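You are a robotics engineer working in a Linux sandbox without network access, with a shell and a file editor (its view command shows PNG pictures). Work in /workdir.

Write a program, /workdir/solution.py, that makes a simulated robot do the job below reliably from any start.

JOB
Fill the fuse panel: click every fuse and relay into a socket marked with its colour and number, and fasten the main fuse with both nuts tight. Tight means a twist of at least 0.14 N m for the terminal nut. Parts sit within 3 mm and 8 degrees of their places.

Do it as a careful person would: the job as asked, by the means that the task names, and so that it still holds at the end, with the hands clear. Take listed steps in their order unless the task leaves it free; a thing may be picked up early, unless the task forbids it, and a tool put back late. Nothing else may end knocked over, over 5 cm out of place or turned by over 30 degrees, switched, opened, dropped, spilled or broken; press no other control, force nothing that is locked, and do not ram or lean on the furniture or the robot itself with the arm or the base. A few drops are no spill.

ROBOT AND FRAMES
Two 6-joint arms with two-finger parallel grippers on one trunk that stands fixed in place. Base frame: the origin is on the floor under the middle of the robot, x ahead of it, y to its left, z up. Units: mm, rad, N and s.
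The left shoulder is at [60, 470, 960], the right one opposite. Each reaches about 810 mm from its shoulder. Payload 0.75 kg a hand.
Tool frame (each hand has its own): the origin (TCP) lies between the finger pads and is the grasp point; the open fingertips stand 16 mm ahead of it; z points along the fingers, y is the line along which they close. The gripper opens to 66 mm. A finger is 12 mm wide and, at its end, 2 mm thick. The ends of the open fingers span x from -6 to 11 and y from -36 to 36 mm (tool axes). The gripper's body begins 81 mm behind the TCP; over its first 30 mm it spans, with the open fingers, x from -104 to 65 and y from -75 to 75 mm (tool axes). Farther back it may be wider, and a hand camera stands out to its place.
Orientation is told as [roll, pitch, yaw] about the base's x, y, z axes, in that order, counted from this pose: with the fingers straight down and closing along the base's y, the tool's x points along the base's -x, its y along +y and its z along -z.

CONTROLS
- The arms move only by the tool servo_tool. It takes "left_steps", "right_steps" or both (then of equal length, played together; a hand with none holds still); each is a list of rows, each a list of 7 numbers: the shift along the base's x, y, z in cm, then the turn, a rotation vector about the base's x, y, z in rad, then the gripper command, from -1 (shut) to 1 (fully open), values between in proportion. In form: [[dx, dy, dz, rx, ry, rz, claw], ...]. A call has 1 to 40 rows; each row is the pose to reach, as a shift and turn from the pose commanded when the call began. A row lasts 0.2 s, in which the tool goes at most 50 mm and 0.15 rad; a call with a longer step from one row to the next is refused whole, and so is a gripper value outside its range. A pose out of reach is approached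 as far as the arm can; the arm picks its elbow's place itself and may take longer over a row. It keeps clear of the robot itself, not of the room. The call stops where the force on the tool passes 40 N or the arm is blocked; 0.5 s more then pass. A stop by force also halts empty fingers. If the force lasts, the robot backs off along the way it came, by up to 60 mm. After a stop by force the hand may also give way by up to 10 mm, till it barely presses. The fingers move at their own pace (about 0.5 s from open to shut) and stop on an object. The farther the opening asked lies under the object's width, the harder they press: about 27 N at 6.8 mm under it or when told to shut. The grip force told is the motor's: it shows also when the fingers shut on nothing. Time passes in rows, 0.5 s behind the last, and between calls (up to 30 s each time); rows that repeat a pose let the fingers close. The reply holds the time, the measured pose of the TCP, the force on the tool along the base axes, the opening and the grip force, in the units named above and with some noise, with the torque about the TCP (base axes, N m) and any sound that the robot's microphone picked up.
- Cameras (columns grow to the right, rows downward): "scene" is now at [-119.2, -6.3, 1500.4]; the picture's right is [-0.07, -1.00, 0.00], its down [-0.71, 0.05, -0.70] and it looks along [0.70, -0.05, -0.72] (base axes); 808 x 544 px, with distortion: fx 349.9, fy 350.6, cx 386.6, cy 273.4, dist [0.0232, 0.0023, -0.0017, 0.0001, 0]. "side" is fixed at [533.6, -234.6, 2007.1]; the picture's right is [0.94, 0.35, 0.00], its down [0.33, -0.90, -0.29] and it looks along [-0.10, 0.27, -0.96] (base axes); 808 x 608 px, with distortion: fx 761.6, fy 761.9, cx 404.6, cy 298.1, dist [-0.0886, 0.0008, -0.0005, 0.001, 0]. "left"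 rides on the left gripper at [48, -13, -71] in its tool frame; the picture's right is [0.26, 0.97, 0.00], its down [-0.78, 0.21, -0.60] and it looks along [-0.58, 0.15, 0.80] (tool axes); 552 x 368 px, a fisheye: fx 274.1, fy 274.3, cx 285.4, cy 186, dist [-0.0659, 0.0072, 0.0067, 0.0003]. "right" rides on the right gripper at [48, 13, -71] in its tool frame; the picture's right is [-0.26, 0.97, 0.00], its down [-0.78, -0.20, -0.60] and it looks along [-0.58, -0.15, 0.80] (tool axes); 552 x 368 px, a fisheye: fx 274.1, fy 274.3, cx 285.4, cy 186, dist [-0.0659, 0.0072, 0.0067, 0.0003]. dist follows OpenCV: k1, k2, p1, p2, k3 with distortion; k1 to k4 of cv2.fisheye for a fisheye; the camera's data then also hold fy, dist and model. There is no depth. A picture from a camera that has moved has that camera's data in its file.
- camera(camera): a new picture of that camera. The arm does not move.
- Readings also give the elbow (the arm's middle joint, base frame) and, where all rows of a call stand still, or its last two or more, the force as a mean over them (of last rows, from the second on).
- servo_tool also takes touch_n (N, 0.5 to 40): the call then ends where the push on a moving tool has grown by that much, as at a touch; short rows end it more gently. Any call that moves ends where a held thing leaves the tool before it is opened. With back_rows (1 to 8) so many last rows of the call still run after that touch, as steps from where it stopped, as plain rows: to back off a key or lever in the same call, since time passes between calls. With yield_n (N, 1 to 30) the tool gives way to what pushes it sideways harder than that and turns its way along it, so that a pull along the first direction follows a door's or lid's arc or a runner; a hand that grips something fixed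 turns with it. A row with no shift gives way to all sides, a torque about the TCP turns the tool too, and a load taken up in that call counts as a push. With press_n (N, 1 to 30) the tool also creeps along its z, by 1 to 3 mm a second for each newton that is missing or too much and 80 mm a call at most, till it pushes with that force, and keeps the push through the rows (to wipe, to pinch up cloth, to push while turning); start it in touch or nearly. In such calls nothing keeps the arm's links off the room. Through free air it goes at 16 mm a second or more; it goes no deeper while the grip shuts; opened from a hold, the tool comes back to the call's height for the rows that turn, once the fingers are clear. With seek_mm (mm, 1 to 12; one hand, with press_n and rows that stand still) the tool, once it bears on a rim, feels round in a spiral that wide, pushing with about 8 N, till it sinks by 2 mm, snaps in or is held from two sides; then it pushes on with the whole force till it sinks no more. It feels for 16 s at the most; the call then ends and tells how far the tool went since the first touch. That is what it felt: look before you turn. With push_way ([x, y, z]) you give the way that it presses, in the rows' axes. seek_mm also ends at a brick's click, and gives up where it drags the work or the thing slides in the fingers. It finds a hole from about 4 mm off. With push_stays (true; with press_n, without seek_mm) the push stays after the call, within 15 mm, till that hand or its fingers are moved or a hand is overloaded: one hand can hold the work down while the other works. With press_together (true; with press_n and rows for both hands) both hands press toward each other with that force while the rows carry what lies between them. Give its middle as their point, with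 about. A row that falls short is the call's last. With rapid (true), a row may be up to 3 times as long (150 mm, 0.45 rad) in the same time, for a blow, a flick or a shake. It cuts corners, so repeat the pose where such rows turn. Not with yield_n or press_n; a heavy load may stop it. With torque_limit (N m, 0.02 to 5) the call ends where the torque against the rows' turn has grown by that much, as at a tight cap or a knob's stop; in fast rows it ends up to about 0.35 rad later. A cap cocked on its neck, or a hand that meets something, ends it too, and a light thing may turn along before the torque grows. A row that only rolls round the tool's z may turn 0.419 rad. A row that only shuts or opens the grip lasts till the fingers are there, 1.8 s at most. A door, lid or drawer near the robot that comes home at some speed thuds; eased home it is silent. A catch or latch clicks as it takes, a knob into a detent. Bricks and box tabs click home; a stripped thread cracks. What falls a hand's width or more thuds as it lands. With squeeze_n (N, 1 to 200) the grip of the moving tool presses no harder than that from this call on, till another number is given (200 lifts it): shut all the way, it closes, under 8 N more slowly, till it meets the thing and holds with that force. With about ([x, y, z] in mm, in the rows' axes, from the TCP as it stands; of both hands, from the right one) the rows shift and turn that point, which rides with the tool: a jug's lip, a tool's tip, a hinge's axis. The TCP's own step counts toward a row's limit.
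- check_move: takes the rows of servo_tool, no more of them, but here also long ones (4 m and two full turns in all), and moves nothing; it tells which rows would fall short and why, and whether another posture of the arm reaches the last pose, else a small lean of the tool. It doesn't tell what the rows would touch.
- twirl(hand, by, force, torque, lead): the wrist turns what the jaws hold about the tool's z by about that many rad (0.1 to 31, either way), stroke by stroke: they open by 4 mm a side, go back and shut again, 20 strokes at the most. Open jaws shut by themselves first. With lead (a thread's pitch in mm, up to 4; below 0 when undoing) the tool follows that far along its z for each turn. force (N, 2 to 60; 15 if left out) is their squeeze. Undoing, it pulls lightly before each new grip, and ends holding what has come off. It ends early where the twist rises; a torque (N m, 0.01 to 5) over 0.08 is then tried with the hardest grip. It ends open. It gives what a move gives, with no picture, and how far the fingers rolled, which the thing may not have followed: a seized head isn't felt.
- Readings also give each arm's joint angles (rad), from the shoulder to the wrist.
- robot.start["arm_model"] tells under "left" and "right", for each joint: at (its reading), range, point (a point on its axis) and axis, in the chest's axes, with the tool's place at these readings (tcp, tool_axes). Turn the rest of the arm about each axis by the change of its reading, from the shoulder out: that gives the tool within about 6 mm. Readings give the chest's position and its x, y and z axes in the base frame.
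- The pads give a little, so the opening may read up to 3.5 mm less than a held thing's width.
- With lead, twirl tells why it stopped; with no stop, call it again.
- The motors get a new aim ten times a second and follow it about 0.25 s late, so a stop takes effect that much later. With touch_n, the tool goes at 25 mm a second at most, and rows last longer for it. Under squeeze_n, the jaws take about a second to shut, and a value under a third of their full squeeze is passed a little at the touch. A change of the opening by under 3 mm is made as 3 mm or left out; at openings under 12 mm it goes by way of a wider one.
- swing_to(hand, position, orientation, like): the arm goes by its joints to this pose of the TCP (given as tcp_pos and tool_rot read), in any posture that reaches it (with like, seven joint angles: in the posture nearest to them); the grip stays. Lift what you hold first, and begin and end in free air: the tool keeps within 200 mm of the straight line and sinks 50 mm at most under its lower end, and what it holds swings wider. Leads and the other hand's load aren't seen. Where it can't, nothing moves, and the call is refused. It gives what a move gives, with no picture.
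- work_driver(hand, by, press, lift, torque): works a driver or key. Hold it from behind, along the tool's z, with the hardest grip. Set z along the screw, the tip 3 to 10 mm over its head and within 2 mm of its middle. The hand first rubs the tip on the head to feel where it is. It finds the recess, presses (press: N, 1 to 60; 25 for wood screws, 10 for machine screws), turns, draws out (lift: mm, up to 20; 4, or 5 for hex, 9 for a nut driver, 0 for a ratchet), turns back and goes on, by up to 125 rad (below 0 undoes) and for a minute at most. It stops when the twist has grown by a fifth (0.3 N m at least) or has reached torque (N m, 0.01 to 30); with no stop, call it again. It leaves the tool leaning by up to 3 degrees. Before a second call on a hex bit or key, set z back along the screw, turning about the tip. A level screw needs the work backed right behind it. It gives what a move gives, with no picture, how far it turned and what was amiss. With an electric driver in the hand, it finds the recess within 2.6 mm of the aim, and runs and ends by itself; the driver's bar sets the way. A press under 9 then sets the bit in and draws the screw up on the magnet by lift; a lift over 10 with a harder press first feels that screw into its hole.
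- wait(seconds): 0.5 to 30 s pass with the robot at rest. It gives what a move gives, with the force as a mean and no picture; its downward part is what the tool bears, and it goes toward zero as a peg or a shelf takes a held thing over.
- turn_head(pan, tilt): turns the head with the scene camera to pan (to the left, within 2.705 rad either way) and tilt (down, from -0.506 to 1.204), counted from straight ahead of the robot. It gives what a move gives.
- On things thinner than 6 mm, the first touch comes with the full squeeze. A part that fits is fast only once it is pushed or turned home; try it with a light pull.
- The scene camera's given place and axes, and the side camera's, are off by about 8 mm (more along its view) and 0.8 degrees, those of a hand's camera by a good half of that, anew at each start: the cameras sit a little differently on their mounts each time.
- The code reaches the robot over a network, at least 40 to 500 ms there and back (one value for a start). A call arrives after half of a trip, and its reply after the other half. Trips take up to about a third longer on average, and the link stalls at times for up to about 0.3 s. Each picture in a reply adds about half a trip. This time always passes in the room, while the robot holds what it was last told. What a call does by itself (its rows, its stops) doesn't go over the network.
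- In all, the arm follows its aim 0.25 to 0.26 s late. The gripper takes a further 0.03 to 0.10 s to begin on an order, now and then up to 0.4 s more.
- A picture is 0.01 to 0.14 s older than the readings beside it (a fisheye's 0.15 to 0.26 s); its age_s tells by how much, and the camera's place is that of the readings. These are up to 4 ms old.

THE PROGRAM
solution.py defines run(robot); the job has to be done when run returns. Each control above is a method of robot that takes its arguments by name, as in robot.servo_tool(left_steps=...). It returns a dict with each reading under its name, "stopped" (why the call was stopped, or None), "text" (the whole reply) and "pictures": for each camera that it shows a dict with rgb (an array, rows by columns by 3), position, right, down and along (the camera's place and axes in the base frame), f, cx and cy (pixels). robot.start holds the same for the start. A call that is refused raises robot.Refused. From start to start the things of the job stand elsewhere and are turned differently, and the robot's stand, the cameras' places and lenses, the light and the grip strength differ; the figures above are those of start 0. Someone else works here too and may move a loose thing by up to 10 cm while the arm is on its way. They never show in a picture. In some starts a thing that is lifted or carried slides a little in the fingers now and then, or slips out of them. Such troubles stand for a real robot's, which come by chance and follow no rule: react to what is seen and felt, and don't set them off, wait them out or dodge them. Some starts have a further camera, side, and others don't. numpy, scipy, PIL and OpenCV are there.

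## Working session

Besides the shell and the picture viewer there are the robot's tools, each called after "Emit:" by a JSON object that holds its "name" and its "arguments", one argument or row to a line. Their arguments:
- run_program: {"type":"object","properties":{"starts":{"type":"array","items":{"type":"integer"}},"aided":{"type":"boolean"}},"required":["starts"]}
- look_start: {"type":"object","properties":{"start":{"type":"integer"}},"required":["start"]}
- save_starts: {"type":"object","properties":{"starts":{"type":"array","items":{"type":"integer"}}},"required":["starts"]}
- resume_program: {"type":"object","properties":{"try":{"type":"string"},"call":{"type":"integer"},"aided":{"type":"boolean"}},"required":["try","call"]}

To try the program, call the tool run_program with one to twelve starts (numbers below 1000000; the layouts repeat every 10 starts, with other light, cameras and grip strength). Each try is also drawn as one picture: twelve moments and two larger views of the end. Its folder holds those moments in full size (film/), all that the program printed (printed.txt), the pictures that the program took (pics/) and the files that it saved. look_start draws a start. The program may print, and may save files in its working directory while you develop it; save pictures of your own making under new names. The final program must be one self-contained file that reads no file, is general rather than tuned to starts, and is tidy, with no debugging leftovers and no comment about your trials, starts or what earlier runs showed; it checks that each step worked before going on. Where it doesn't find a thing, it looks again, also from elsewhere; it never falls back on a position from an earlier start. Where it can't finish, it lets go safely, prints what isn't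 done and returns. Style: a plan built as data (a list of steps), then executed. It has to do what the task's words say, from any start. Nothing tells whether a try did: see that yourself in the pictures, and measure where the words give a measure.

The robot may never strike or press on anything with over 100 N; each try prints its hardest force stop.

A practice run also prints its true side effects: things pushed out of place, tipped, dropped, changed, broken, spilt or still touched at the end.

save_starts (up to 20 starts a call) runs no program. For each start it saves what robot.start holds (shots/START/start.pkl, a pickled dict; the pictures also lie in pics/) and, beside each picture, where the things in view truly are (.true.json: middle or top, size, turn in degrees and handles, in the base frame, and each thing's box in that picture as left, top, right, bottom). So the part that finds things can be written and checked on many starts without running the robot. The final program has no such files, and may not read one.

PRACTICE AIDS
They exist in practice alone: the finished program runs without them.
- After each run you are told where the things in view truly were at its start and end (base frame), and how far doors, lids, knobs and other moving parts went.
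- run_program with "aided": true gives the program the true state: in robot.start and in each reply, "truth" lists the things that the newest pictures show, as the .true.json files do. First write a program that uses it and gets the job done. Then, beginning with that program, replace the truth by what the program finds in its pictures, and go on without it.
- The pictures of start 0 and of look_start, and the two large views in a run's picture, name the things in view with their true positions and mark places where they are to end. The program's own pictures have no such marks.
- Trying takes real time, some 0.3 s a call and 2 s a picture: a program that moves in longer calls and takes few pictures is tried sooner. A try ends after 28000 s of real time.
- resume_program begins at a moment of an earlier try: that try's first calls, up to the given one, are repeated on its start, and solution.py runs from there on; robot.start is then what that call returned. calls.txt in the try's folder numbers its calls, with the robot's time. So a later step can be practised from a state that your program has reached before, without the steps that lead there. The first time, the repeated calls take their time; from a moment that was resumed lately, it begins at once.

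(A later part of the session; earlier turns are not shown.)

```bash
cd /workdir; cat src/g_plan.py src/i_move.py
```

```text
# ----------------------------------------------------------------------------------------------
# The things on the bench, and ways to get a part from where it is to where it belongs.
# ----------------------------------------------------------------------------------------------

class Part:
    def __init__(self, kind, colour, T=None):
        self.kind, self.colour, self.T = kind, colour, T
        self.level = True                   # it rests flat on its support
        self.arm, self.H, self.width = None, None, None     # the arm that holds it, its pose in that hand, the grip
        self.home = None                    # its pose once it is fitted

    @property
    def name(self):
        return f"{self.colour} {self.kind}"

    @property
    def middle(self):
        return apply(self.T, SOLIDS[self.kind][0].T[:3, 3])

    def hold(self, allowance=1.5):
        return Hold(self.arm, [inv(self.H)], self.width, allowance=allowance)

    def solids(self):
        return [] if self.T is None else [solid.at(self.T) for solid in SOLIDS[self.kind]]

    def points(self, step):
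        """Points along its edges, in its own frame."""
        return np.concatenate([solid.points(step) for solid in SOLIDS[self.kind]])


class Room:
    def __init__(self):
        self.parts = []
        self.bench = Solid((-600, -900, -90), (900, 900, BENCH))
        self.panel = Solid((-83, -124, BENCH), (83, 124, 0))
        self.skirt = Solid((-86, -127, BENCH), (86, 127, -20))
        self.holders, self.labels = [], []
        self.studs = [Solid((x - r, y - r, 0), (x + r, y + r, top), True)
                      for x, y in STUDS for r, top in ((3, STUD_TOP), (9, COLLAR_TOP))]
        self.unseen = 40.0                  # how high things may stand that have not been looked at

    def supports(self):
        return [self.bench, self.panel, *self.holders]

    def solids(self, but=None):
        return self.supports() + [self.skirt] + self.studs + [s for part in self.parts if part is not but for s in part.solids()]

    def height(self, P):
        """Height of the bench, panel or holder under these points."""
        z = np.full(np.shape(P)[:-1], BENCH)
        for solid in self.supports()[1:]:
            inside = (np.abs(solid.local(P)[..., :2]) < solid.half[:2]).all(-1)
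            z = np.where(inside, solid.T[2, 3] + solid.half[2], z)
        return z

    def gaps(self, P, but=None, most=14.0):
        """Distance of each point from the nearest thing, up to `most`."""
        flat = P.reshape(-1, 3)
        gap = np.minimum(most, 205 - flat[:, 0] + np.maximum(flat[:, 2] - 250, 0))
        low = np.flatnonzero(flat[:, 2] < 36 + most)
        Q, near = np.ascontiguousarray(flat[low].T), np.full(len(low), most)
        for solid in self.solids(but):
            span = np.abs(solid.T[:3, :3]) @ solid.half + most
            close = np.flatnonzero(np.abs(Q[1] - solid.T[1, 3]) < span[1])
            close = close[(np.abs(Q[0, close] - solid.T[0, 3]) < span[0]) & (Q[2, close] < solid.T[2, 3] + span[2])]
            near[close] = np.minimum(near[close], solid.distance(Q[:, close].T))
        gap[low] = np.minimum(gap[low], near)
        return gap.reshape(P.shape[:-1])

    def crowding(self, arm, tools, opening, but=None, allowance=0.0):
        """What the nearness of other things costs the gripper in each pose; infinite where it has too little room."""
        points = hand_points(arm, opening)
        spare = self.gaps(apply_each(tools, points), but, 20.0) - np.interp(-points[:, 2], (-16, -5, 70), (0, 2, 7))
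        fingers, body = (spare[:, zone].min(1) + allowance * k for zone, k in ((points[:, 2] > -30, 1), (points[:, 2] <= -30, 2)))
        cost = 1.5 * np.exp(-np.abs(fingers) / 1.5) + 2 * np.exp(-np.abs(body) / 4)
        return np.where(np.minimum(fingers, body) > 0, cost, np.inf)


def skewed(axis, about, angle):
    return rot(np.multiply(about, np.radians(angle))) @ axis


# Ways to pinch each kind: closing axis, width, middle between the fingertips, extra cost.
PINCHES = {
    "blade": [(EX, 29, (0, 0, 14), 0), (EY, 9, (0, 0, 15), 0), (EX, 29, (0, 0, 6), 0.8), (EX, 29, (0, 0, 18), 1)]
    + [(EZ, 34, (x, 0, 5), 2.5) for x in (-8, -5, 5, 8)],
    "cartridge": [(EX, 15, (0, 0, 21), 0), (EY, 12, (0, 0, 21), 0), (EZ, 28, (0, 0, 14), 1)],
    "relay": [(EX, 26, (0, 0, 15), 0), (EY, 22, (0, 0, 15), 0)]
    + [(skewed(EX, EZ, a), 34, (0, 0, 15), 1.5) for a in (-40.2, 40.2)],
    "main": [(EY, 17, (0, 0, 8), 0), (EX, 25, (0, 0, 10), 0.5)],
    "nut": [(EX, 20, (0, 0, 11.5), 0)],
}
SYMMETRY = {"blade": 2, "cartridge": 2, "relay": 2, "main": 2, "nut": 24}
# Ways to rest, the usual one first: the part's axes, and the degrees after which a turn looks the same.
UPRIGHT, ON_FACE, ON_SIDE, ON_HEAD = np.eye(3), rx(np.pi / 2), ry(np.pi / 2), rx(np.pi)
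FACES = {"blade": [(ON_FACE, 360), (ON_SIDE, 360), (ON_HEAD, 180)],
         "cartridge": [(UPRIGHT, 180), (ON_FACE, 360), (ON_SIDE, 360), (ON_HEAD, 180)],
         "relay": [(UPRIGHT, 180), (ON_FACE, 360), (ON_SIDE, 360), (ON_HEAD, 180)],
         "main": [(UPRIGHT, 180), (ON_FACE, 360), (ON_HEAD, 180)],
         "nut": [(UPRIGHT, 1), (ON_FACE, 360), (ON_HEAD, 1)]}
APPROACH_GAP, RELEASE_GAP = 5.0, 3.5
LEG_COST, HOPELESS = 2.5, 20.0


class Hold:
    """One arm and the tool poses, in a part's frame, in which it may pinch the part across one width."""

    def __init__(self, arm, G, width, cost=0.0, allowance=0.0):
        self.arm, self.G, self.width, self.cost, self.allowance = arm, np.asarray(G), width, cost, allowance

    def crowding(self, room, part, tools):
        return room.crowding(self.arm, tools, self.width + 2 * APPROACH_GAP, part, self.allowance)

    def options(self, poses):
        """For each pose and grasp that are within the arm's reach: both indices, the tool's pose and a cost."""
        up = poses[:, 2, :3]
        i, j = np.nonzero((np.abs(up @ self.G[:, :3, 1].T) < 0.35) & (up @ self.G[:, :3, 2].T < 0.04 * self.allowance - 0.55))
        tools = poses[i] @ self.G[j]
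        near = norm(self.arm.kin.wrist(self.arm.base @ tools), axis=1) < MAX_REACH + 12
        i, j, tools = i[near], j[near], tools[near]
        slack = np.minimum(self.arm.slack(tools), self.arm.slack(shift(0, 0, 25) @ tools) + 4) if len(i) else i
        slack = slack + 3 * self.allowance
        lean = np.arccos(np.clip(-tools[:, 2, 2], -1, 1))
        camera_low = np.maximum(0, 0.3 - tools[:, 2, 0])
        cost = self.cost + 3 * np.exp(-slack / 12) + lean ** 2 + 8 * tools[:, 2, 1] ** 2 + 0.4 * camera_low
        return [a[slack > 0] for a in (i, j, tools, cost)]


@functools.cache
def holds_of(arm, kind):
    holds = []
    for axis, width, middle, cost in PINCHES[kind]:
        back = unit(np.cross(axis, EY if abs(axis[1]) < 0.5 else EX))
        G = []
        for angle, side in itertools.product(np.radians(np.arange(0, 360, 3)), (-1, 1)):
            z = -rot(axis * angle) @ back
            R = np.c_[np.cross(side * axis, z), side * axis, z]
            G.append(pose(R, middle - R @ (FINGERTIP - 0.5 * EZ)))
        holds.append(Hold(arm, G, width, cost))
    return holds


def alike(kind, T):
    """All poses in which the part looks and fits the same."""
    return [T @ pose(rz(2 * np.pi * k / SYMMETRY[kind])) for k in range(SYMMETRY[kind])]


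def resting(kind, R, x, y, z):
    """The pose with these axes in which the part rests on a surface at height z, its body's middle over (x, y)."""
    points = np.concatenate([solid.points(50) for solid in SOLIDS[kind]]) @ R.T
    middle = R @ SOLIDS[kind][0].T[:3, 3]
    return pose(R, (x - middle[0], y - middle[1], z - points[:, 2].min()))


def stops_for(room, part, faces):
    """Poses in which a part can be put down for a new grip: before the panel, between its sockets, on the block."""
    sites = [(x, y, z) for x, z in ((-109, BENCH), (-71.5, 0), (-16.5, 0), (30.5, 0)) for y in range(-105, 106, 30)]
    for holder in room.holders:
        if np.allclose(2 * holder.half[:2], HOLDERS[0][0]):
            sites += list(apply(holder.T, ground((-48, 8, 64), (-25, 0, 25), holder.half[2]).reshape(-1, 3)))
    if part.H is not None:
        faces = faces + [face @ rz(np.pi) for face in faces if abs(face[2, 2]) < 0.9]
    turned = np.array([resting(part.kind, rz(yaw) @ face, 0, 0, 0)
                       for face in faces for yaw in np.radians(range(0, 360, 15))])
    stops = np.concatenate([shift(site) @ turned for site in sites])
    P = apply_each(stops, part.points(8))
    gap = np.full(len(stops), np.inf)
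    for solid in room.solids(part)[1:]:
        near = (P[..., 2].min(1) < solid.points(99)[:, 2].max() - 1) & (solid.distance(stops[:, :3, 3]) < 50)
        gap[near] = np.minimum(gap[near], solid.distance(P[near]).min(1))
    return stops[(gap > 4) & (P[..., 0].min(1) > -124)]


class Leg:
    """One carry: the arm takes the part from `source` to `target` with the tool at G in the part's frame."""

    def __init__(self, hold, G, source, target, last):
        self.arm, self.width, self.G, self.source, self.target, self.last = hold.arm, hold.width, G, source, target, last


def cheapest(room, part, holds, places, sources, goals, most):
    """The cheapest chain of legs from one of the first places to one of the last ones, and its cost.

    A step is one grasp in one place. The room round the gripper is only checked for the steps that matter."""
    steps = []
    for k, hold in enumerate(holds):
        i, j, tools, cost = hold.options(places)
        near_edge = (i >= sources) & (np.abs(places[i, 0, 3] + 90) < 32) & (np.abs(places[i, 1, 3]) < 130)
        steps.append([i, 0 * i + k, 256 * k + j, tools, cost + 0.6 * near_edge])
    place, owner, grasp, tools, cost = (np.concatenate(column) for column in zip(*steps))
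    unchecked = np.ones(len(cost), bool)

    def least(index, values, size):
        out = np.full(size, np.inf)
        np.minimum.at(out, index, values)
        return out

    def spread(reached, in_hand=False):
        """Costs of standing in each place, and of holding each grasp, after no, one, two... legs."""
        stands, holding = [np.where(reached, 0.0, np.inf)], []
        for leg in range(most):
            holding.append(least(grasp, stands[-1][place] + cost, 256 * len(holds)))
            if in_hand and leg == 0:
                holding[0][0] = 0.0
            stands.append(least(place, holding[-1][grasp] + cost + LEG_COST, len(places)))
        return stands, holding

    index = np.arange(len(places))
    while True:
        (before, held), (after, holding) = spread(index < sources, part.H is not None), spread(index >= len(places) - goals)
        after, holding = np.minimum.accumulate(after), np.minimum.accumulate(holding)
        totals = [stand[len(places) - goals:].min() for stand in before]
        if np.isinf(min(totals)):
            return None, np.inf
        through = cost + LEG_COST + np.min(
            [before[n][place] + holding[most - 1 - n][grasp] for n in range(most)]
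            + [held[n][grasp] + after[most - 1 - n][place] for n in range(most)], 0)
        if not (unchecked & (through < min(totals) + 1e-6)).any():
            break
        due = np.flatnonzero(unchecked & np.isfinite(through))
        due = due[np.argsort(through[due])[:600]]
        for k in set(owner[due]):
            some = due[owner[due] == k]
            cost[some] += holds[k].crowding(room, part, tools[some])
        unchecked[due] = False
    legs, count = [], int(np.argmin(totals))
    here = len(places) - goals + before[count][len(places) - goals:].argmin()
    for n in reversed(range(count)):
        put = np.where(place == here, held[n][grasp] + cost, np.inf).argmin()
        take = np.where(grasp == grasp[put], before[n][place] + cost, np.inf).argmin()
        hold = holds[owner[put]]
        legs.insert(0, Leg(hold, hold.G[grasp[put] % 256], places[place[take]], places[here], n == count - 1))
        here = place[take]
    return legs, min(totals)


def route(room, arms, part, goals):
    """Legs that bring a part, resting or in a hand, into one of the goal poses; and their cost."""
    holds = [hold for arm in arms for hold in holds_of(arm, part.kind)]
    sources = alike(part.kind, part.T)
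    if part.H is not None:
        holds, sources = [part.hold()] + holds, []
    best = cheapest(room, part, holds, np.array(sources + goals), len(sources), len(goals), 1)
    faces = [face for face, _ in FACES[part.kind][:-1]]
    for count, most, good in ((1, 3, 8.0), (len(faces), 4, np.inf)):
        if best[1] >= good:
            places = np.array(sources + list(stops_for(room, part, faces[:count])) + goals)
            best = cheapest(room, part, holds, places, len(sources), len(goals), most)
    return best


def plan_drag(room, arm, part):
    """For a part that no grasp gets at: a cost, the pose with one open finger on its top, and where to slide it."""
    P, body = apply(part.T, part.points(5)), part.solids()[0]
    up = np.abs(body.T[2, :3]).argmax()
    spots = apply(body.T, list(itertools.product(*[(h * np.sign(body.T[2, k]),) if k == up else (0, 4 - h, h - 4)
                                                   for k, h in enumerate(body.half)])))
    R = np.array([leaning(heading(arm.shoulder - part.middle) + swing, lean) @ rz(roll) for swing in np.arange(-0.4, 0.5, 0.1)
                  for lean in np.arange(0.3, 1, 0.04) for roll in np.arange(0, 6.2, np.pi / 8)])
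    corners = finger_points(FULL_OPENING, FINGER[:1, 0]).reshape(-1, 3) @ np.swapaxes(R, 1, 2)
    lowest = corners[np.arange(len(R)), corners[..., 2].argmin(1)]
    tools = np.concatenate([poses(R, spot - lowest) for spot in spots])
    costs = np.repeat(norm((spots - part.middle)[:, :2], axis=1) / 8, len(R)) + tools[:, 2, 2]

    def effort(T):
        slack = arm.slack(T)
        cost = np.where(slack > 0, 2 * np.exp(-np.abs(slack) / 8), np.inf)
        cost[slack > 0] += room.crowding(arm, T[slack > 0], FULL_OPENING, part, 1.0)
        return cost

    total = costs + effort(tools)
    handy = np.argsort(total)[:min(20, np.isfinite(total).sum())]
    tools, costs, obstacles, best = tools[handy], costs[handy], room.solids(part)[1:], (np.inf, None, None)
    gap = min(2.0, min(solid.distance(P).min() for solid in obstacles) - 0.5)
    for angle in np.radians(range(0, 360, 12)) if len(tools) else ():
        way, worst = rz(angle) @ EX, effort(tools)
        for length in range(10, 131, 10):
            move, end = shift(length * way), part.middle + length * way
            worst = np.maximum(worst, effort(move @ tools))
            if (np.isinf(worst.min()) or not -120 < end[0] < max(140, part.middle[0] + 1)
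                    or min(solid.distance(P + length * way).min() for solid in obstacles) < gap):
                break
            grasping = [HOPELESS + norm(arm.shoulder - end) / 20]
            for hold in holds_of(arm, part.kind):
                _, _, reached, cost = hold.options((move @ part.T)[None])
                grasping += list(cost + hold.crowding(room, part, reached))
            k = (worst + costs).argmin()
            best = min(best, (min(grasping) + (worst + costs)[k] / 2 + length / 60, tools[k], length * way), key=first)
    return best


def plan_strokes(room, arms, nut):
    """How to turn a nut on its stud: the arm, the grasp, the azimuths of one clockwise stroke, and the opening."""
    best = (np.inf,)
    angles, down = np.arange(1.2, -1.21, -0.1), shift(*nut.T[:2, 3], NUT_SEAT)
    for arm, lean, low, opening in itertools.product(arms, np.arange(0.4, 0.9, 0.07), (True, False), (31, 28)):
        R, azimuths = leaning(0, lean, low), angles + heading(arm.shoulder - down[:3, 3])
        G = pose(R, (0, 0, 11.5) - R @ (FINGERTIP - 2 * EZ))
        tools = np.array([down @ pose(rz(azimuth)) @ G for azimuth in azimuths])
        slack = arm.slack(tools)
        cost = np.where(slack > 3, np.exp(-np.abs(slack) / 12), np.inf) + room.crowding(arm, tools, opening, nut)
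        for count in range(7, 17):
            worst = np.lib.stride_tricks.sliding_window_view(cost, count).max(1)
            total = worst.min() + 60 / count + 2 * lean + 0.5 * (opening < 31)
            best = min(best, (total, arm, G, azimuths[worst.argmin():][:count], opening), key=first)
    if np.isinf(best[0]):
        raise Trouble("there is no room to turn the nut")
    return best[1:]


# ----------------------------------------------------------------------------------------------
# Getting about over the bench, and places to look from.
# ----------------------------------------------------------------------------------------------

def raised(arm, T, points, floor):
    """The pose lifted till these points of the hand are above `floor`, and drawn in as far as the reach demands."""
    lifted = shift(0, 0, max(0.0, floor - apply(T, points)[:, 2].min())) @ T
    inward = unit((arm.shoulder - T[:3, 3]) * (1, 1, 0))
    tries = np.array([shift(inward * d) @ lifted for d in range(0, 80, 2)])
    return tries[np.argmax(np.minimum(arm.slack(tries), min(0.0, arm.slack(T))))]


def travel(arm, room, T, opening=None):
    """Goes up, across by the joints and down to a pose, no higher than the things on the way demand."""
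    arm.local, load = np.eye(4), arm.load
    points = np.concatenate([hand_points(arm, width) for width in (arm.opening, opening or arm.opening)])
    if load:
        points = np.r_[points, apply(load.H, load.points(6))]
    for floor in (room.unseen + 14, 28, 40, 55, 80, 120):
        A, B = (raised(arm, end, points, max(floor, room.unseen + 14)) for end in (arm.tool, T))
        across = arm.arc(arm.joints_for(A), arm.joints_for(B))
        P = apply_each(np.array([arm.tool_at(q) for q in across]), points)
        if room.gaps(P, load).min() > 12 and P[..., 2].min() > room.unseen + 6:
            break
    arm.learn(arm.follow(arm.line(arm.tool, A) + across + arm.line(B, T), 28 if load else 38, opening))


def vantages(arm, room, target, distance):
    """Tool poses that put the target in the clear half of the hand camera's picture, and what each costs."""
    toward, ray = heading(arm.shoulder - target), unit(arm.mount[:3, 2] + (0.25, 0, 0.1))
    R = np.array([leaning(toward + swing, lean, low) for swing in np.arange(-1.2, 1.3, 0.3)
                  for lean in np.arange(0.05, 1.2, 0.15) for low in (True, False)])
    scales = np.array([1.0, 1.2, 1.5, 1.9])
    T = np.concatenate([poses(R, target - R @ (arm.mount[:3, 3] + distance * scale * ray)) for scale in scales])
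    cost = np.repeat(2 * np.log(scales), len(R)) + 4 * (1 + (T[:, :3, :3] @ ray)[:, 2])
    P = apply_each(T, hand_points(arm, FULL_OPENING))
    free = (P[..., 2].min(1) > room.unseen + 15) & (room.gaps(P, most=21).min(1) > 20)
    ok = free & (arm.slack(T) > 8) & (np.abs(arm.joints_for(T)[:, 3]) < 2)
    return T[ok], cost[ok]


def vantage(arm, room, target, distance, unlike=()):
    """A handy pose to look at the target from, its camera away from the given places if that can be."""
    T, cost = vantages(arm, room, np.asarray(target, float), distance)
    if not len(T):
        return None, np.inf
    cost = cost + 0.12 * np.abs(arm.joints_for(T) - arm.q).max(1)
    for eye in unlike:
        cost = cost + 2 * np.exp(-norm((T @ arm.mount)[:, :3, 3] - eye, axis=1) / 50)
    return T[cost.argmin()], cost.min()
```

```bash
cd /workdir; cat src/h_look.py
```

```text
# ----------------------------------------------------------------------------------------------
# Finding and measuring things in the hand cameras' pictures.
# ----------------------------------------------------------------------------------------------

# Ranges of hue (degrees), saturation and brightness, with the panel's grey taken as neutral and of brightness 1.
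ANY = (-999, 999)
COLOURS = {
    "red": ((-8, 14), (0.42, 9), (0.6, 99)), "orange": ((18, 38), (0.61, 9), (1.1, 99)),
    "yellow": ((46, 70), (0.47, 9), (1.0, 99)), "green": ((95, 165), (0.22, 9), (0.6, 99)),
    "blue": ((195, 240), (0.28, 9), (0.7, 99)), "pink": ((-60, -4), (0.15, 0.56), (0.9, 99)),
    "white": (ANY, (-1, 0.2), (1.7, 99)), "black": (ANY, (-1, 0.28), (-1, 1.25)),
    "brass": ((35, 48), (0.6, 9), (0.7, 99)), "copper": ((14, 27), (0.55, 9), (0.6, 2.4)),
    "metal": (ANY, (-1, 0.27), (0.7, 99)), "ink": (ANY, (-1, 0.35), (-1, 99)),
}
BLEACHED = {"orange": ((18, 44), (0.46, 9), (1.7, 99)), "yellow": ((47, 75), (0.22, 9), (1.7, 99)),
            "pink": ((-60, 2), (0.06, 0.56), (1.7, 99)), "green": ((85, 165), (0.14, 9), (1.5, 99))}
LABEL_HUES = {"red": 3, "orange": 29, "yellow": 52, "green": 130, "blue": 212, "pink": 325}
LEVEL_DOUBT, LEANING_DOUBT = (2.5, 2.5, 0.8, 0.005, 0.005, 0.07), (2.5, 2.5, 3.0, 0.12, 0.12, 0.08)
HELD_DOUBT, SLID_DOUBT = (0.5, 0.25, 0.5, 0.008, 0.004, 0.012), (3, 0.6, 3, 0.04, 0.12, 0.05)
NUT_DOUBT = (0.7, 0.7, 1.2, 0.02, 0.02, 0.001)
TRIM = {"blade": "metal", "relay": "metal", "main": "copper"}


def seen_values(views, images, P, solids=()):
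    """For each picture, the values of an image made from it at these points; NaN where a point does not show."""
    values = np.array([sample(image, view.pixels(P)) for view, image in zip(views, images)])
    values[~np.array([shows(view, P, solids) for view in views])] = np.nan
    return values


def panel_grey(views):
    values = seen_values(views, [view.rgb for view in views], ground((-28, 22, 78), range(-20, 111, 10), 0).reshape(-1, 3))
    return np.nanmedian(values.reshape(-1, 3), 0).astype(np.float32)


def likeness(view, colour):
    """How well each pixel has this colour, from 0 to 1. A bright patch that stands out may be bleached by glare."""
    if colour not in view.likeness:
        rgb = cv2.GaussianBlur(view.rgb, (0, 0), 0.7) / view.neutral
        hsv = cv2.cvtColor(rgb, cv2.COLOR_RGB2HSV)
        hsv[..., 0] = (hsv[..., 0] + 70) % 360 - 70
        hsv[..., 1] *= np.minimum(hsv[..., 2] / 0.75, 1)

        def within(ranges):
            low, high = np.array(ranges, np.float32).T
            return np.clip(0.5 + (np.minimum(hsv - low, high - hsv) / np.float32([4, 0.06, 0.3])).min(2), 0, 1)
        match = within(COLOURS[colour])
        if colour in BLEACHED:
            tint = 255 * rgb / (rgb.sum(2, keepdims=True) + 0.01)
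            around = cv2.resize(cv2.medianBlur(np.uint8(tint[::3, ::3]), 41), tint.shape[1::-1])
            match = np.maximum(match, np.minimum(within(BLEACHED[colour]), norm(tint - around, axis=2) / 8 - 1))
        view.likeness[colour] = match
    return view.likeness[colour]


def read_labels(views):
    """The colour of each socket's label. Labels outshine the rest, so only pixels that are not clipped tell the hue."""
    patch = ground(np.linspace(-5.5, 5.5, 16), np.linspace(-9.5, 9.5, 26), 0)
    colours = []
    for _, _, label in SOCKETS:
        raw = seen_values(views, [view.rgb for view in views], patch + (*label, 0))
        rgb = raw / np.array([view.neutral for view in views])[:, None, None]
        mean = rgb[raw.max(-1) < 240].mean(0)
        hue, saturation, _ = cv2.cvtColor(mean[None, None], cv2.COLOR_RGB2HSV)[0, 0]
        if saturation < 0.1:
            colours.append("white" if np.nanmedian(rgb[:, :, [0, 1, -2, -1]]) > 1.55 else "black")
        else:
            colours.append(min(LABEL_HUES, key=lambda colour: abs(wrap(hue - LABEL_HUES[colour], 360))))
    return colours


def find_holder(views, sign, others):
    """The wooden holder on one side of the panel: a rectangle with clear edges that is redder than the bench."""
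    xs, ys = np.arange(-170, 230, 2.0), np.arange(-200, 200, 2.0) + 270 * sign
    P = ground(xs, ys, HOLDER_TOP)
    values = seen_values(views, [np.log(cv2.GaussianBlur(view.rgb + 5, (0, 0), 1) / view.neutral) for view in views], P, others)
    if np.isfinite(values).any(0).mean() < 0.2:
        return None
    top = np.take_along_axis(np.sort(values, 0), np.isfinite(values).sum(0)[None] // 2, 0)[0]
    redness = top[..., 0] - top[..., 1]
    bench, wood = np.nanpercentile(redness, (40, 90))
    red = np.nan_to_num(np.clip(4 * (redness - bench) / (wood - bench) - 2, -1, 1), nan=-0.5).astype(np.float32)
    slopes = np.nan_to_num(np.stack(np.gradient(top, axis=(0, 1)), -1))
    groove = np.clip(ndimage.black_tophat(np.nan_to_num(top[..., 0]), 4) / 0.35, 0, 1)
    mean = lambda image, kernel: blurred(image, kernel / kernel.sum())
    best = (0.0, None, None)
    for size, slots, yaw in [(*holder, yaw) for holder in HOLDERS for yaw in np.radians(range(0, 360 if holder[1] else 180, 2))]:
        Q = (ground(*[np.arange(-62, 63) * 2.0] * 2, 0) @ rz(yaw))[..., :2]
        depth = np.divide(size, 2) - np.abs(Q)
        scores = mean(red, depth.min(2) > 0)
        scores += mean(groove, np.any([(np.abs(Q - slot) < (12, 1.3)).all(2) for slot in slots], 0)) if slots else 0.4
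        if scores.max() + 1.5 > best[0]:
            for k in (0, 1):
                side = np.clip(1 - np.abs(depth[..., k]) / 2.5, 0, 1) * (depth[..., 1 - k] > 0)
                scores += mean(np.minimum(norm(slopes @ rz(yaw)[:2, k], axis=2) / 0.15, 1), side)
        i, j = np.unravel_index(scores.argmax(), scores.shape)
        if scores[i, j] > best[0]:
            best = (scores[i, j], size, pose(rz(yaw), P[i, j]))
    score, size, T = best
    if score < 1.6:
        return None
    return fit_holder(Solid((-size[0] / 2, -size[1] / 2, BENCH - HOLDER_TOP), (size[0] / 2, size[1] / 2, 0), T=T), views, others)[0]


def fit_holder(holder, views, others):
    """The holder with the outline of its top laid on the pictures, and the fit."""
    T, edges, sights = holder.T @ shift(0, 0, holder.half[2]), rectangle(0, 0, *2 * holder.half[:2]), []
    for view in views:
        visible = shows(view, apply(T, edges[:, 0]), others)
        sights.append((view, view.colour(0.8), view.T @ T, edges[visible]))
    fit = align(sights, (2.5, 2.5, 0.01, 1e-4, 1e-4, 0.02), reaches=(7, 5, 3, 2, 2), floor=0.2)
    return holder.at(T @ fit.X @ inv(T)), fit


def part_sights(kind, T, views, solids):
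    sights = []
    for view in views:
        edges = part_edges(kind, apply(inv(T), view.eye))
        edges = edges[in_sight(view.eye, apply(T, edges[:, 0]), solids)]
        if len(edges):
            sights.append((view, view.colour(), view.T @ T, edges))
    return sights


def fit_part(kind, T, views, solids, frame, sigma, wide=True):
    """Fits a part's pose to pictures; `sigma` bounds the correction along and about the axes of `frame`."""
    F = inv(T) @ frame
    sights = [(view, image, S @ F, moved(inv(F), edges)) for view, image, S, edges in part_sights(kind, T, views, solids)]
    if not sights:
        return T, Fit(np.eye(4), np.zeros((6, 6)), 0, 0)
    starts = [None] + ([search(sights, sigma, first=1200)] if wide else [])
    fit = max((align(sights, sigma, X, reaches=(3, 2, 1.5, 1.5), floor=0.2) for X in starts), key=lambda fit: fit.good)
    return frame @ fit.X @ inv(frame) @ T, fit


def blobs(views, room, colour, masks, most=14):
    """Places on the bench where this colour shows, the likeliest first."""
    found = []
    for view, known in zip(views, masks):
        patch = ((likeness(view, colour) > 0.5) & known).astype(np.uint8)
        depth = cv2.distanceTransform(cv2.morphologyEx(patch, cv2.MORPH_CLOSE, np.ones((5, 5), np.uint8)), cv2.DIST_L2, 3)
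        depth = cv2.GaussianBlur(depth, (0, 0), 1.5)
        for row, column in np.argwhere((depth > 2.2) & (depth == ndimage.maximum_filter(depth, 17))):
            ray = view.ray(column, row)
            P = view.eye + ray * ((np.arange(36, BENCH, -2.0) - view.eye[2]) / min(ray[2], -0.01))[:, None]
            p = P[np.argmax(P[:, 2] < room.height(P) + 10)]
            radius = depth[row, column] * norm(p - view.eye) / view.f[0]
            if ray[2] < -0.45 and radius < 24 and -175 < p[0] < 230:
                found.append((*p, min(radius, 6) / max(norm(p - view.eye), 150)))
    found, places = np.array(found).reshape(-1, 4), []
    while len(found) and len(places) < most:
        near = norm(found[:, None, :2] - found[:, :2], axis=2) < 14
        group = near[(near @ found[:, 3]).argmax()]
        places.append(np.average(found[group, :3], 0, found[group, 3]))
        found = found[~group]
    return places


def unexplained(view, room, colour, but=None):
    """Mask of the pixels that neither the fingers, a known part nor a label of this colour account for."""
    solids = room.solids(but)[len(room.supports()) + 1:]
    solids += [Solid((x - a / 2, y - b / 2, 0), (x + a / 2, y + b / 2, 0.1))
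               for (x, y, a, b), label in zip(LABELS, room.labels + ["white"]) if colour in (label, "white")]
    if colour == "black":
        solids += [room.panel, room.skirt]
    known = ~view.hidden
    for solid in solids:
        corners = apply(view.T, solid.points(40))
        if (corners[:, 2] > 10).sum() > 3:
            known &= ~view.cover(corners[corners[:, 2] > 10], 1)
    return known


def disc(radius):
    return (np.hypot(*np.indices([2 * radius + 1] * 2) - radius) <= radius).astype(np.uint8)


def blurred(image, kernel):
    return cv2.filter2D(np.float32(image), -1, kernel, borderType=cv2.BORDER_CONSTANT)


class Outline:
    """Judges poses of a part near a place by how its silhouette covers the pixels that have its colours."""

    def __init__(self, kind, colour, place, views, masks, room):
        self.kind, self.place, self.floor, self.windows = kind, place, float(room.height(place)), []
        around = place + ground(*[np.linspace(-16, 16, 5)] * 2, 3)
        merits = [shows(view, around, room.supports()[1:], 400).mean() * -unit(place - view.eye)[2] / norm(place - view.eye)
                  for view in views]
        self.views = [views[k] for k in np.argsort(merits)[::-1][:4] if merits[k] > 0.25 * max(merits)]
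        for view in self.views:
            zoom = norm(place - view.eye) / view.f[0]
            warp = np.c_[np.eye(2) * zoom, 60 - zoom * view.pixels(place)]
            known, body, ink, trim = (cv2.warpAffine(np.float32(image), warp, (120, 120)) for image in (
                masks[views.index(view)], likeness(view, colour), likeness(view, "ink"),
                likeness(view, TRIM.get(kind, colour))))
            rays = view.ray(*((np.indices((120, 120))[::-1].T - warp[:, 2]) / zoom).T)
            for solid in room.supports()[1:]:
                top = solid.T[2, 3] + solid.half[2]
                if top > self.floor + 1:
                    known *= solid.distance(view.eye + rays * (top - view.eye[2]) / np.minimum(rays[..., 2:], -0.01)) > 0.5
            printed = np.minimum(cv2.morphologyEx(body, cv2.MORPH_CLOSE, disc(9)), 1 if kind == "main" else ink)
            body = cv2.morphologyEx(np.maximum(body, printed), cv2.MORPH_CLOSE, disc(2))
            self.windows.append((view, warp, (2 * body - 1) * known, (2 * trim - 1) * known, known))

    def best(self, R, sunk=0.0):
        """The best score and pose with these axes, for a part that stands so deep in its support."""
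        T = shift(0, 0, -sunk) @ resting(self.kind, R, *self.place[:2], self.floor)
        middle = (T @ SOLIDS[self.kind][0].T)[:3, 3]
        middles = self.place * (1, 1, 0) + np.array([ground(*[np.arange(-21, 22, 1.5)] * 2, middle[2] + rise)
                                                     for rise in ((0,) if sunk else (0, -12, -6, 5, 10))])
        total = np.zeros(middles.shape[:-1] + (2,))
        for view, warp, body, trim, known in self.windows:
            masks = np.zeros((3, 85, 85), np.uint8)
            for mask, solid in zip(masks, SOLIDS[self.kind]):
                P = np.maximum(apply(T, solid.points(99)), (-np.inf, -np.inf, self.floor))
                corners = (view.pixels(P) - view.pixels(middle)) * warp[0, 0] + 42
                cv2.fillConvexPoly(mask, cv2.convexHull((8 * corners).astype(np.int32)), 1, shift=3)
            inner = masks[0] if self.kind in TRIM else masks.max(0)
            ring, rest = cv2.dilate(inner, disc(4)) > inner, masks.max(0) > inner
            kernel = 0.5 * inner / max(inner.sum(), 1) - 0.5 * ring / max(ring.sum(), 1)
            scores = blurred(body, kernel)
            if not sunk and rest.any():
                scores += blurred(trim, 0.2 * rest / max(rest.sum(), 150))
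            both = np.dstack([scores, blurred(known, np.abs(kernel))])
            total += np.nan_to_num(sample(both, view.pixels(middles) @ warp[:, :2].T + warp[:, 2]))
        scores = total[..., 0] / (total[..., 1] + 0.3) - 0.03 * (middles[..., 2] != middle[2]) - (middles[..., 2] < BENCH + 3)
        index = np.unravel_index(scores.argmax(), scores.shape)
        return scores[index], shift(middles[index] - middle) @ T, sunk

    def level(self, faces):
        """The best level pose for each way to rest, best first."""
        ways = [(face, period, 0) for face, period in FACES[self.kind][:faces]]
        if self.kind in SUNK and abs(self.floor - HOLDER_TOP) < 1:
            ways.append((*FACES[self.kind][0], SUNK[self.kind]))
        found = []
        for face, period, sunk in ways:
            best = max((self.best(rz(yaw) @ face, sunk) for yaw in np.radians(range(0, period, 20))), key=first)
            found.append(self.climb(best, [0.12 * EZ, 0.05 * EZ]) if best[0] > 0.3 and period > 1 else best)
        return sorted(found, key=first, reverse=True)

    def climb(self, best, turns):
        for turn in turns:
            best = max([best] + [self.best(rot(s * turn) @ best[1][:3, :3], best[2]) for s in (-1, 1)], key=first)
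        return best


def measure(part, outline, room, ways):
    """Merit, pose and levelness that the edges bear out best: one of these level poses, or else one that leans."""
    solids, fits, body = room.solids(part), [], SOLIDS[part.kind][0].T
    for score, T, sunk in ways:
        if score > ways[0][0] - 0.12:
            T = shift(0, 0, room.height((T @ body)[:3, 3]) - sunk - apply(T, part.points(99))[:, 2].min()) @ T
            T, fit = fit_part(part.kind, T, outline.views, solids, shift((T @ body)[:3, 3]), LEVEL_DOUBT)
            fits.append((fit.support + 0.5 * score, T, True))
    if not ways[0][2]:
        level = [axis for axis in ways[0][1][:3, :3].T if abs(axis[2]) < 0.5]
        score, T, _ = outline.climb(ways[0], [size * axis for size in (0.3, 0.15) for axis in level + [0.5 * EZ]])
        T, fit = fit_part(part.kind, T, outline.views, solids, shift((T @ body)[:3, 3]), LEANING_DOUBT)
        fits.append((fit.support + 0.5 * score - 0.12, T, False))
    return max(fits, key=first)


def detect(part, views, room, faces=None, near=None):
    """Looks for a part of this kind and colour where no other known part is; gives it its pose if it shows."""
    masks = [unexplained(view, room, part.colour, part) for view in views]
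    found = []
    for place in blobs(views, room, "green" if part.kind == "main" else part.colour, masks) if near is None else [near]:
        outline = Outline(part.kind, part.colour, place, views, masks, room)
        ways = outline.level(faces) if outline.views else [(0.0,)]
        if ways[0][0] > 0.35:
            merit, T, level = measure(part, outline, room, ways)
            middle = (T @ SOLIDS[part.kind][0].T)[:3, 3]
            if all(other.solids()[0].distance(middle) > 2.5 for other in room.parts if other is not part and other.T is not None):
                found.append((merit, T, level))
                if merit > 1.05:
                    break
    merit, T, level = max(found, key=first, default=(0, None, True))
    part.scores = sorted((round(f[0], 2) for f in found), reverse=True)
    if merit > 0.72:
        part.T, part.level = T, level
    return merit > 0.72
```

```bash
cd /workdir; cat src/k_job.py src/l_hands.py
```

```text
# ----------------------------------------------------------------------------------------------
# The job: looking.
# ----------------------------------------------------------------------------------------------

class Eyes:
    """Keeps the picture of the bench up to date."""

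    def __init__(self, robot):
        self.robot = robot
        self.arms = [Arm(robot, "left"), Arm(robot, "right")]
        self.room = Room()
        self.panel_guess = None             # the panel's pose as the scene camera has it
        self.busy = None                    # the arm that is over the bench
        self.views = []                     # the pictures of the latest search

    def withdraw(self, arm):
        travel(arm, self.room, inv(arm.base) @ arm.rest, None if arm.load else FULL_OPENING)

    def use(self, arm):
        """Sends the other arm back to its resting place."""
        if self.busy not in (None, arm):
            self.withdraw(self.busy)
        self.busy = arm

    def spot_panel(self):
        for pan, tilt in ((None, None), (0.15, 0.85), (-0.3, 0.85), (0.5, 0.85)):
            if pan is not None:
                self.robot.turn_head(pan=pan, tilt=tilt)
            score, T = find_panel(View(self.robot.camera(camera="scene")["pictures"]["scene"]))
            if score > 0.45:
                return T
        raise Trouble("the panel is not to be seen")

    def find_panel(self):
        for arm in self.arms:
            arm.anchor()
            arm.learn(arm.follow(arm.arc(arm.q, arm.joints_for(arm.rest)), 38, FULL_OPENING))
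        self.panel_guess = self.spot_panel()
        for arm in self.arms:
            arm.base = self.panel_guess

    def follow_panel(self, M):
        """Moves the world with the panel, whose pose has become M; what stands beside the panel stays behind."""
        B = pose(rz(heading(M[:3, 0])), M[:3, 3] * (1, 1, 0))
        self.panel_guess = self.panel_guess @ B
        for arm in self.arms:
            arm.base = arm.base @ B
        for view in self.views:
            view.T = view.T @ B
        self.room.holders = [holder.at(inv(B)) for holder in self.room.holders]
        for part in self.room.parts:
            if part.T is not None and self.room.height(part.middle) < -1:
                part.T = inv(B) @ part.T

    def recheck_panel(self, arm):
        """Looks at the panel from above; if it is not where it was, finds it again from afar."""
        for afar in (False, True):
            if afar:
                self.withdraw(arm)
                self.follow_panel(inv(self.panel_guess) @ self.spot_panel())
            travel(arm, self.room, vantage(arm, self.room, (0, 0, 0), 170)[0])
            if self.look(arm).placed:
                return
        raise Trouble("the panel is not to be made out")

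    def calibrate(self, side):
        """Looks at the panel in postures as unlike each other as can be, till the arm knows where its hand is."""
        arm = self.arms[side == "right"]
        self.use(arm)
        views = []
        while len(arm.sightings) < 9 and len(views) < 16:
            count = len(arm.sightings)
            target = np.array([25 * np.cos(2.4 * len(views)), 20 * arm.sign + 45 * np.sin(2.4 * len(views)), 0])
            T, cost = vantages(arm, self.room, target, 160 if count < 4 else 135)
            q = arm.joints_for(T) * (6, 4, 3, 1.5, 1.5, 0.5)
            if views:
                known = np.array([view.q for view in views]) * (6, 4, 3, 1.5, 1.5, 0.5)
                cost = 0.35 * cost - norm(q[:, None] - known, axis=2).min(1)
            travel(arm, self.room, T[cost.argmin()], (FULL_OPENING, 16.0)[len(views) % 2])
            views.append(arm.look())
            near, turn = (14, 0.04) if count == 0 else (5, 0.025) if count < 4 else (2, 0.01)
            fit = fit_panel(arm, views[-1], [near] * 3 + [turn] * 3, wide=True)
            if fit.support > 0.5 and fit.good > 80:
                record_sighting(arm, views[-1], fit)
                arm.calibrate(self.panel_guess)
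        if len(arm.sightings) < 6:
            raise Trouble(f"the {side} camera does not make out the panel")
        fit_fingers(arm, views)
        arm.calibrate(self.panel_guess)
        for view in views:
            arm.locate(view)
        arm.neutral = panel_grey(views)
        for view in views:
            view.neutral = arm.neutral
        self.views += views

    def read_labels(self):
        """Reads what belongs in each socket; that is also the list of the parts to look for."""
        self.room.labels, self.views = read_labels(self.views), []
        self.room.parts = [Part(kind, colour) for (kind, _, _), colour in zip(SOCKETS, self.room.labels)]
        self.room.parts += [Part("main", "black"), Part("nut", "brass"), Part("nut", "brass")]

    def look(self, arm):
        """Takes a picture and sets it, and the hand's pose, right by the panel if that shows."""
        view = arm.look()
        if arm.load:
            arm.load.T = view.tool @ arm.load.H
        solids = self.room.solids()[2:]
        fit = fit_panel(arm, view, [1.5] * 3 + [0.006] * 3, solids)
        if fit.seen > 100 and fit.support < 0.5:
            wide = fit_panel(arm, view, [6] * 3 + [0.03] * 3, solids, wide=True)
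            fit = wide if wide.good > 1.3 * fit.good else fit
        view.placed = fit.good > 60 and fit.support > 0.55
        view.misplaced = fit.seen > 150 and fit.support < 0.35
        if view.placed:
            tool, M = view.tool @ inv(fit.X), view.tool @ fit.X @ inv(view.tool)
            if self.room.unseen and len(arm.sightings) < 30:
                record_sighting(arm, view, fit)
                arm.calibrate(self.panel_guess)
            elif fit.good > 150 and norm(fit.X[:3, 3]) > 2.5:
                self.follow_panel(M)
            arm.local = arm.local @ inv(arm.tool_at(view.q)) @ tool
            arm.locate(view)
        return view

    def scan(self, arm, P, times=2, distance=190.0):
        """Takes pictures till each of these points of the bench has shown in `times` of them, or cannot."""
        eyes, counts = [], np.zeros(len(P))
        while (counts < times).any():
            wanting = P[counts < times]
            nearest = wanting[np.argmin(arm.sign * wanting[:, 1] + 0.3 * np.abs(wanting[:, 0]))]
            T, _ = vantage(arm, self.room, wanting[norm(wanting - nearest, axis=1) < 130].mean(0), distance, eyes)
            gained = np.zeros(len(P), bool)
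            if T is not None:
                self.use(arm)
                travel(arm, self.room, T, FULL_OPENING)
                self.views.append(self.look(arm))
                eyes.append(self.views[-1].eye)
                gained = shows(self.views[-1], P, self.room.supports()[1:])
            counts += gained
            counts[~gained & (norm(P - nearest, axis=1) < 45)] += 1

    def survey(self, middle=(0, 0), radius=np.inf, distance=190.0):
        """Looks over the bench round a place, each arm on its side, and takes stock of what lies there."""
        P = ground(np.arange(-135, 190, 20), np.arange(-450, 451, 20), 0).reshape(-1, 3)
        P[:, 2] = self.room.height(P) + 9
        P = P[norm(P[:, :2] - middle[:2], axis=1) < radius]
        self.views, split = [], 0 if radius > 200 else -1000 * np.sign(middle[1] + 40)
        for arm in sorted(self.arms, key=lambda arm: arm is not self.busy):
            self.scan(arm, P[arm.sign * (P[:, 1] - split) > 0], 2, distance)
        self.take_stock(self.views)

    def find_parts(self):
        for distance in (190, 150):
            self.survey(distance=distance)
            if len(self.room.holders) == 2 and all(part.T is not None for part in self.room.parts):
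                break
        self.room.unseen = 0.0

    def check_holders(self, views):
        room, found = self.room, []
        for sign in (1, -1):
            holder = next((holder for holder in room.holders if holder.T[1, 3] * sign > 0), None)
            fitted, fit = fit_holder(holder, views, [room.panel]) if holder else (None, None)
            if holder is None or (fit.seen > 300 and fit.support < 0.28):
                holder = find_holder(views, sign, [room.panel]) or holder
            elif fit.good > 100:
                holder = fitted
            found += [holder] if holder else []
        room.holders = found

    def take_stock(self, views):
        room = self.room
        self.check_holders(views)
        loose = [part for part in room.parts if part.home is None and part.H is None]
        for part in loose:
            clear = [] if part.T is None else self.views_of(part, views)
            if clear and not self.track(part, clear):
                part.T = None
        for faces in (1, None):
            for part in sorted(loose, key=lambda part: list(SOLIDS).index(part.kind)):
                if part.T is None:
                    detect(part, views, room, faces)

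    def views_of(self, part, views):
        """The three nearest pictures in which most of the part shows."""
        P, solids = apply(part.T, part.points(6)), self.room.solids(part)
        clear = [view for view in views if shows(view, P[P[:, 2] > part.middle[2]], solids).mean() > 0.7]
        return sorted(clear, key=lambda view: norm(view.eye - part.middle))[:3]

    def track(self, part, views, scale=1.0):
        """Refines the pose of a part that rests; False if the pictures do not bear it out."""
        doubt = np.multiply(LEVEL_DOUBT if part.level else LEANING_DOUBT, (scale, scale, 1.3, 1, 1, scale))
        T, fit = fit_part(part.kind, part.T, views, self.room.solids(part), shift(part.middle), doubt)
        if fit.support > 0.5 and fit.good > 25:
            part.T = T
        return part.T is T

    def find(self, part, near):
        """Looks for a part that is not where it was thought to be, farther and farther round that place."""
        part.T = None
        for radius, distance in ((45, 130), (130, 170), (np.inf, 190), (np.inf, 150)):
            self.survey(near, radius, distance)
            if part.T is not None:
                return
        raise Trouble(f"the {part.name} is not to be found")


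# ----------------------------------------------------------------------------------------------
# The job: handling.
# ----------------------------------------------------------------------------------------------

def above(T, height):
    return shift(0, 0, height) @ T


def miss(arm, T):
    """Where the fingertips are, counted from where they are in the pose T."""
    return apply(arm.tool, FINGERTIP) - apply(T, FINGERTIP)


def apart(part, A, B):
    """The farthest that a corner of the part is moved from one pose to the other."""
    return norm(apply(A, part.points(99)) - apply(B, part.points(99)), axis=1).max()


class Hands(Eyes):
    """Picks parts up, puts them down and takes them to their places."""

    def roomy_opening(self, arm, T, part, width, least):
        """The widest handy opening for which the fingers have room round the part."""
        for gap in (9, 7, 5):
            if np.isfinite(self.room.crowding(arm, T[None], width + 2 * gap + 4, part)[0]):
                return width + 2 * gap
        return width + 2 * least

    def sight(self, arm, part, scale):
        """Measures a resting part from where the hand is; False if it lies otherwise than was thought."""
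        view, before = self.look(arm), part.T
        if self.track(part, [view], scale):
            return apart(part, before, part.T) < 5 * scale + 2
        if not detect(part, [view], self.room, near=part.middle):
            self.find(part, part.middle)
        return False

    def pick(self, part, leg):
        """Pinches the part and lifts it, unless a close look shows that the grasp has to be chosen anew."""
        arm, part.T = leg.arm, leg.source
        opening = self.roomy_opening(arm, part.T @ leg.G, part, leg.width, APPROACH_GAP)
        self.use(arm)
        travel(arm, self.room, above(part.T @ leg.G, 30), min(FULL_OPENING, opening + 12))
        if not self.sight(arm, part, 1.0):
            return
        arm.glide(above(part.T @ leg.G, 14), 10, opening)
        if not self.sight(arm, part, 0.4):
            return
        arm.glide(part.T @ leg.G, 5)
        if miss(arm, part.T @ leg.G)[2] > 1.5:
            arm.glide(above(part.T @ leg.G, -1), 3)
        if norm(miss(arm, part.T @ leg.G)) > 4:
            raise Trouble(f"the fingers do not get down to the {part.name}")
        arm.grip(0)
        if abs(arm.opening + 1.2 - leg.width) > 3.5:
            felt = arm.opening
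            arm.grip(opening)
            raise Trouble(f"the fingers closed to {felt:.0f} mm on the {part.name}")
        H = inv(arm.tool) @ part.T
        part.arm, part.width, arm.load = arm, leg.width, part
        part.H = shift(0, -apply(H @ leg.G, FINGERTIP)[1], 0) @ H
        arm.glide(above(arm.tool, 28), 6)
        self.gauge(part, 2.0)

    def gauge(self, part, scale):
        """Measures how a part sits in the hand, allowing for a slide in the fingers; returns the picture."""
        arm = part.arm
        if arm.opening < part.width / 2:
            raise Trouble(f"the {part.name} has left the fingers")
        view = self.look(arm)
        frame, solids = view.tool @ shift(FINGERTIP), self.room.solids(part)

        def fitted(turn, doubt):
            return fit_part(part.kind, frame @ pose(rot(turn)) @ shift(-FINGERTIP) @ part.H, [view], solids, frame, doubt)

        T, fit = fitted(0 * EY, scale * np.array(HELD_DOUBT))
        turns = [0 * EY]
        if fit.support < 0.55:
            turns += [a * EY for a in (-0.3, 0.3, -0.6, 0.6, -0.9, 0.9)] + [a * part.H[:3, 2] for a in (-0.8, 0.8)]
        slid = max((fitted(turn, SLID_DOUBT) for turn in turns), key=lambda found: found[1].good)
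        if slid[1].good > 1.25 * fit.good:
            T, fit = slid
        if fit.support > 0.4:
            part.T, part.H = T, inv(view.tool) @ T
        return view

    def hover(self, part, target, height, allowance=2.5):
        """Holds the part so high over a pose and measures it there; False if its grip no longer suits that pose."""
        arm = part.arm
        for again in (False, True):
            travel(arm, self.room, above(target @ inv(part.H), height + 12))
            arm.glide(above(target @ inv(part.H), height), 8)
            if not self.gauge(part, 1.0).misplaced or again:
                break
            self.recheck_panel(arm)
        tool = target @ inv(part.H)
        room_left = np.isfinite(self.room.crowding(arm, tool[None], part.width + 6, part, allowance)[0])
        return room_left and arm.slack(tool) > -3 * allowance

    def release(self, part):
        arm, part.T = part.arm, part.arm.tool @ part.H
        arm.load = part.arm = part.H = None
        arm.grip(self.roomy_opening(arm, arm.tool, part, part.width, RELEASE_GAP))
        arm.glide(above(arm.tool, 28), 8)

    def put_down(self, part, target, allowance=2.5):
        arm = part.arm
        if self.hover(part, target, 8 + allowance, allowance):
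            arm.glide(above(target @ inv(part.H), -0.5), 4)
            if miss(arm, target @ inv(part.H))[2] > 1.5:
                arm.glide(above(target @ inv(part.H), -2), 3)
            if miss(arm, target @ inv(part.H))[2] > 2 + allowance:
                raise Trouble(f"something is in the way under the {part.name}")
            self.release(part)
            part.T, part.level = shift((part.T - target)[:3, 3] * (1, 1, 0)) @ target, True

    def set_aside(self, part):
        """Puts a held part down in any free place, with as much room for the fingers as its grip allows."""
        faces = [face for face, _ in FACES[part.kind]]
        for some, allowance in ((faces[:1], 1.5), (faces[:1], 4), (faces, 4), (faces, 7), ([part.T[:3, :3]], 12)):
            stops = stops_for(self.room, part, some)
            legs, _ = cheapest(self.room, part, [part.hold(allowance)], stops, 0, len(stops), 1)
            if legs:
                return self.put_down(part, legs[0].target, allowance + 2)
        raise Trouble(f"there is no place to put the {part.name} down")

    def drag(self, part, desperate):
        """Slides a part that cannot be pinched where it lies, with one fingertip on its top."""
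        arm = min(self.arms, key=lambda arm: norm(arm.shoulder - part.middle))
        cost, tool, way = plan_drag(self.room, arm, part)
        if cost > (1000 if desperate else HOPELESS):
            raise OutOfReach(f"the fingers cannot get at the {part.name}")
        G = inv(part.T) @ tool
        self.use(arm)
        travel(arm, self.room, above(tool, 20), FULL_OPENING)
        if self.sight(arm, part, 1.0):
            tool = above(part.T @ G, -3.5)
            arm.glide(tool, 4)
            arm.follow(arm.line(tool, shift(way) @ tool), 6)
            part.T = shift(arm.tool[:3, 3] * (1, 1, 0) - tool[:3, 3] * (1, 1, 0)) @ part.T
            arm.glide(above(arm.tool, 22), 6)
            self.find(part, part.middle - way / 3)

    def back_off(self):
        """After a mishap: clears the hand, and looks for its part if that has been lost."""
        arm, part = self.busy, self.busy.load
        arm.anchor()
        place = apply(arm.tool, FINGERTIP)
        lost = part is not None and arm.opening < part.width / 2
        if lost:
            arm.load = part.arm = part.H = part.T = None
        elif part is None and arm.claw == -1:
            arm.grip(arm.opening + 2 * RELEASE_GAP)
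        arm.glide(raised(arm, above(arm.tool, 22), FINGERTIP[None], 15), 6)
        if lost:
            self.find(part, place)

    def bring(self, part, goals, finish, desperate):
        """Takes a part, leg by leg, till `finish` has left it in one of the goal poses."""
        reason, drags = f"no way was found for the {part.name}", 0
        for _ in range(24):
            if part.T is None:
                self.find(part, (0, 0))
            try:
                legs, _ = route(self.room, self.arms, part, goals)
                if legs is None and part.H is not None:
                    self.set_aside(part)
                elif legs is None:
                    drags += 1
                    if drags > 4:
                        raise OutOfReach(f"the {part.name} does not come within reach")
                    self.drag(part, desperate)
                elif part.H is None:
                    self.pick(part, legs[0])
                elif not legs[0].last:
                    self.put_down(part, legs[0].target)
                elif finish(part, legs[0].target):
                    return
            except OutOfReach:
                raise
            except Trouble as trouble:
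                reason = str(trouble)
                self.back_off()
        raise Trouble(reason)

    def empty_hands(self):
        for arm, _ in itertools.product(self.arms, range(4)):
            part = arm.load
            if part:
                try:
                    self.set_aside(part)
                except Trouble:
                    self.back_off()
```

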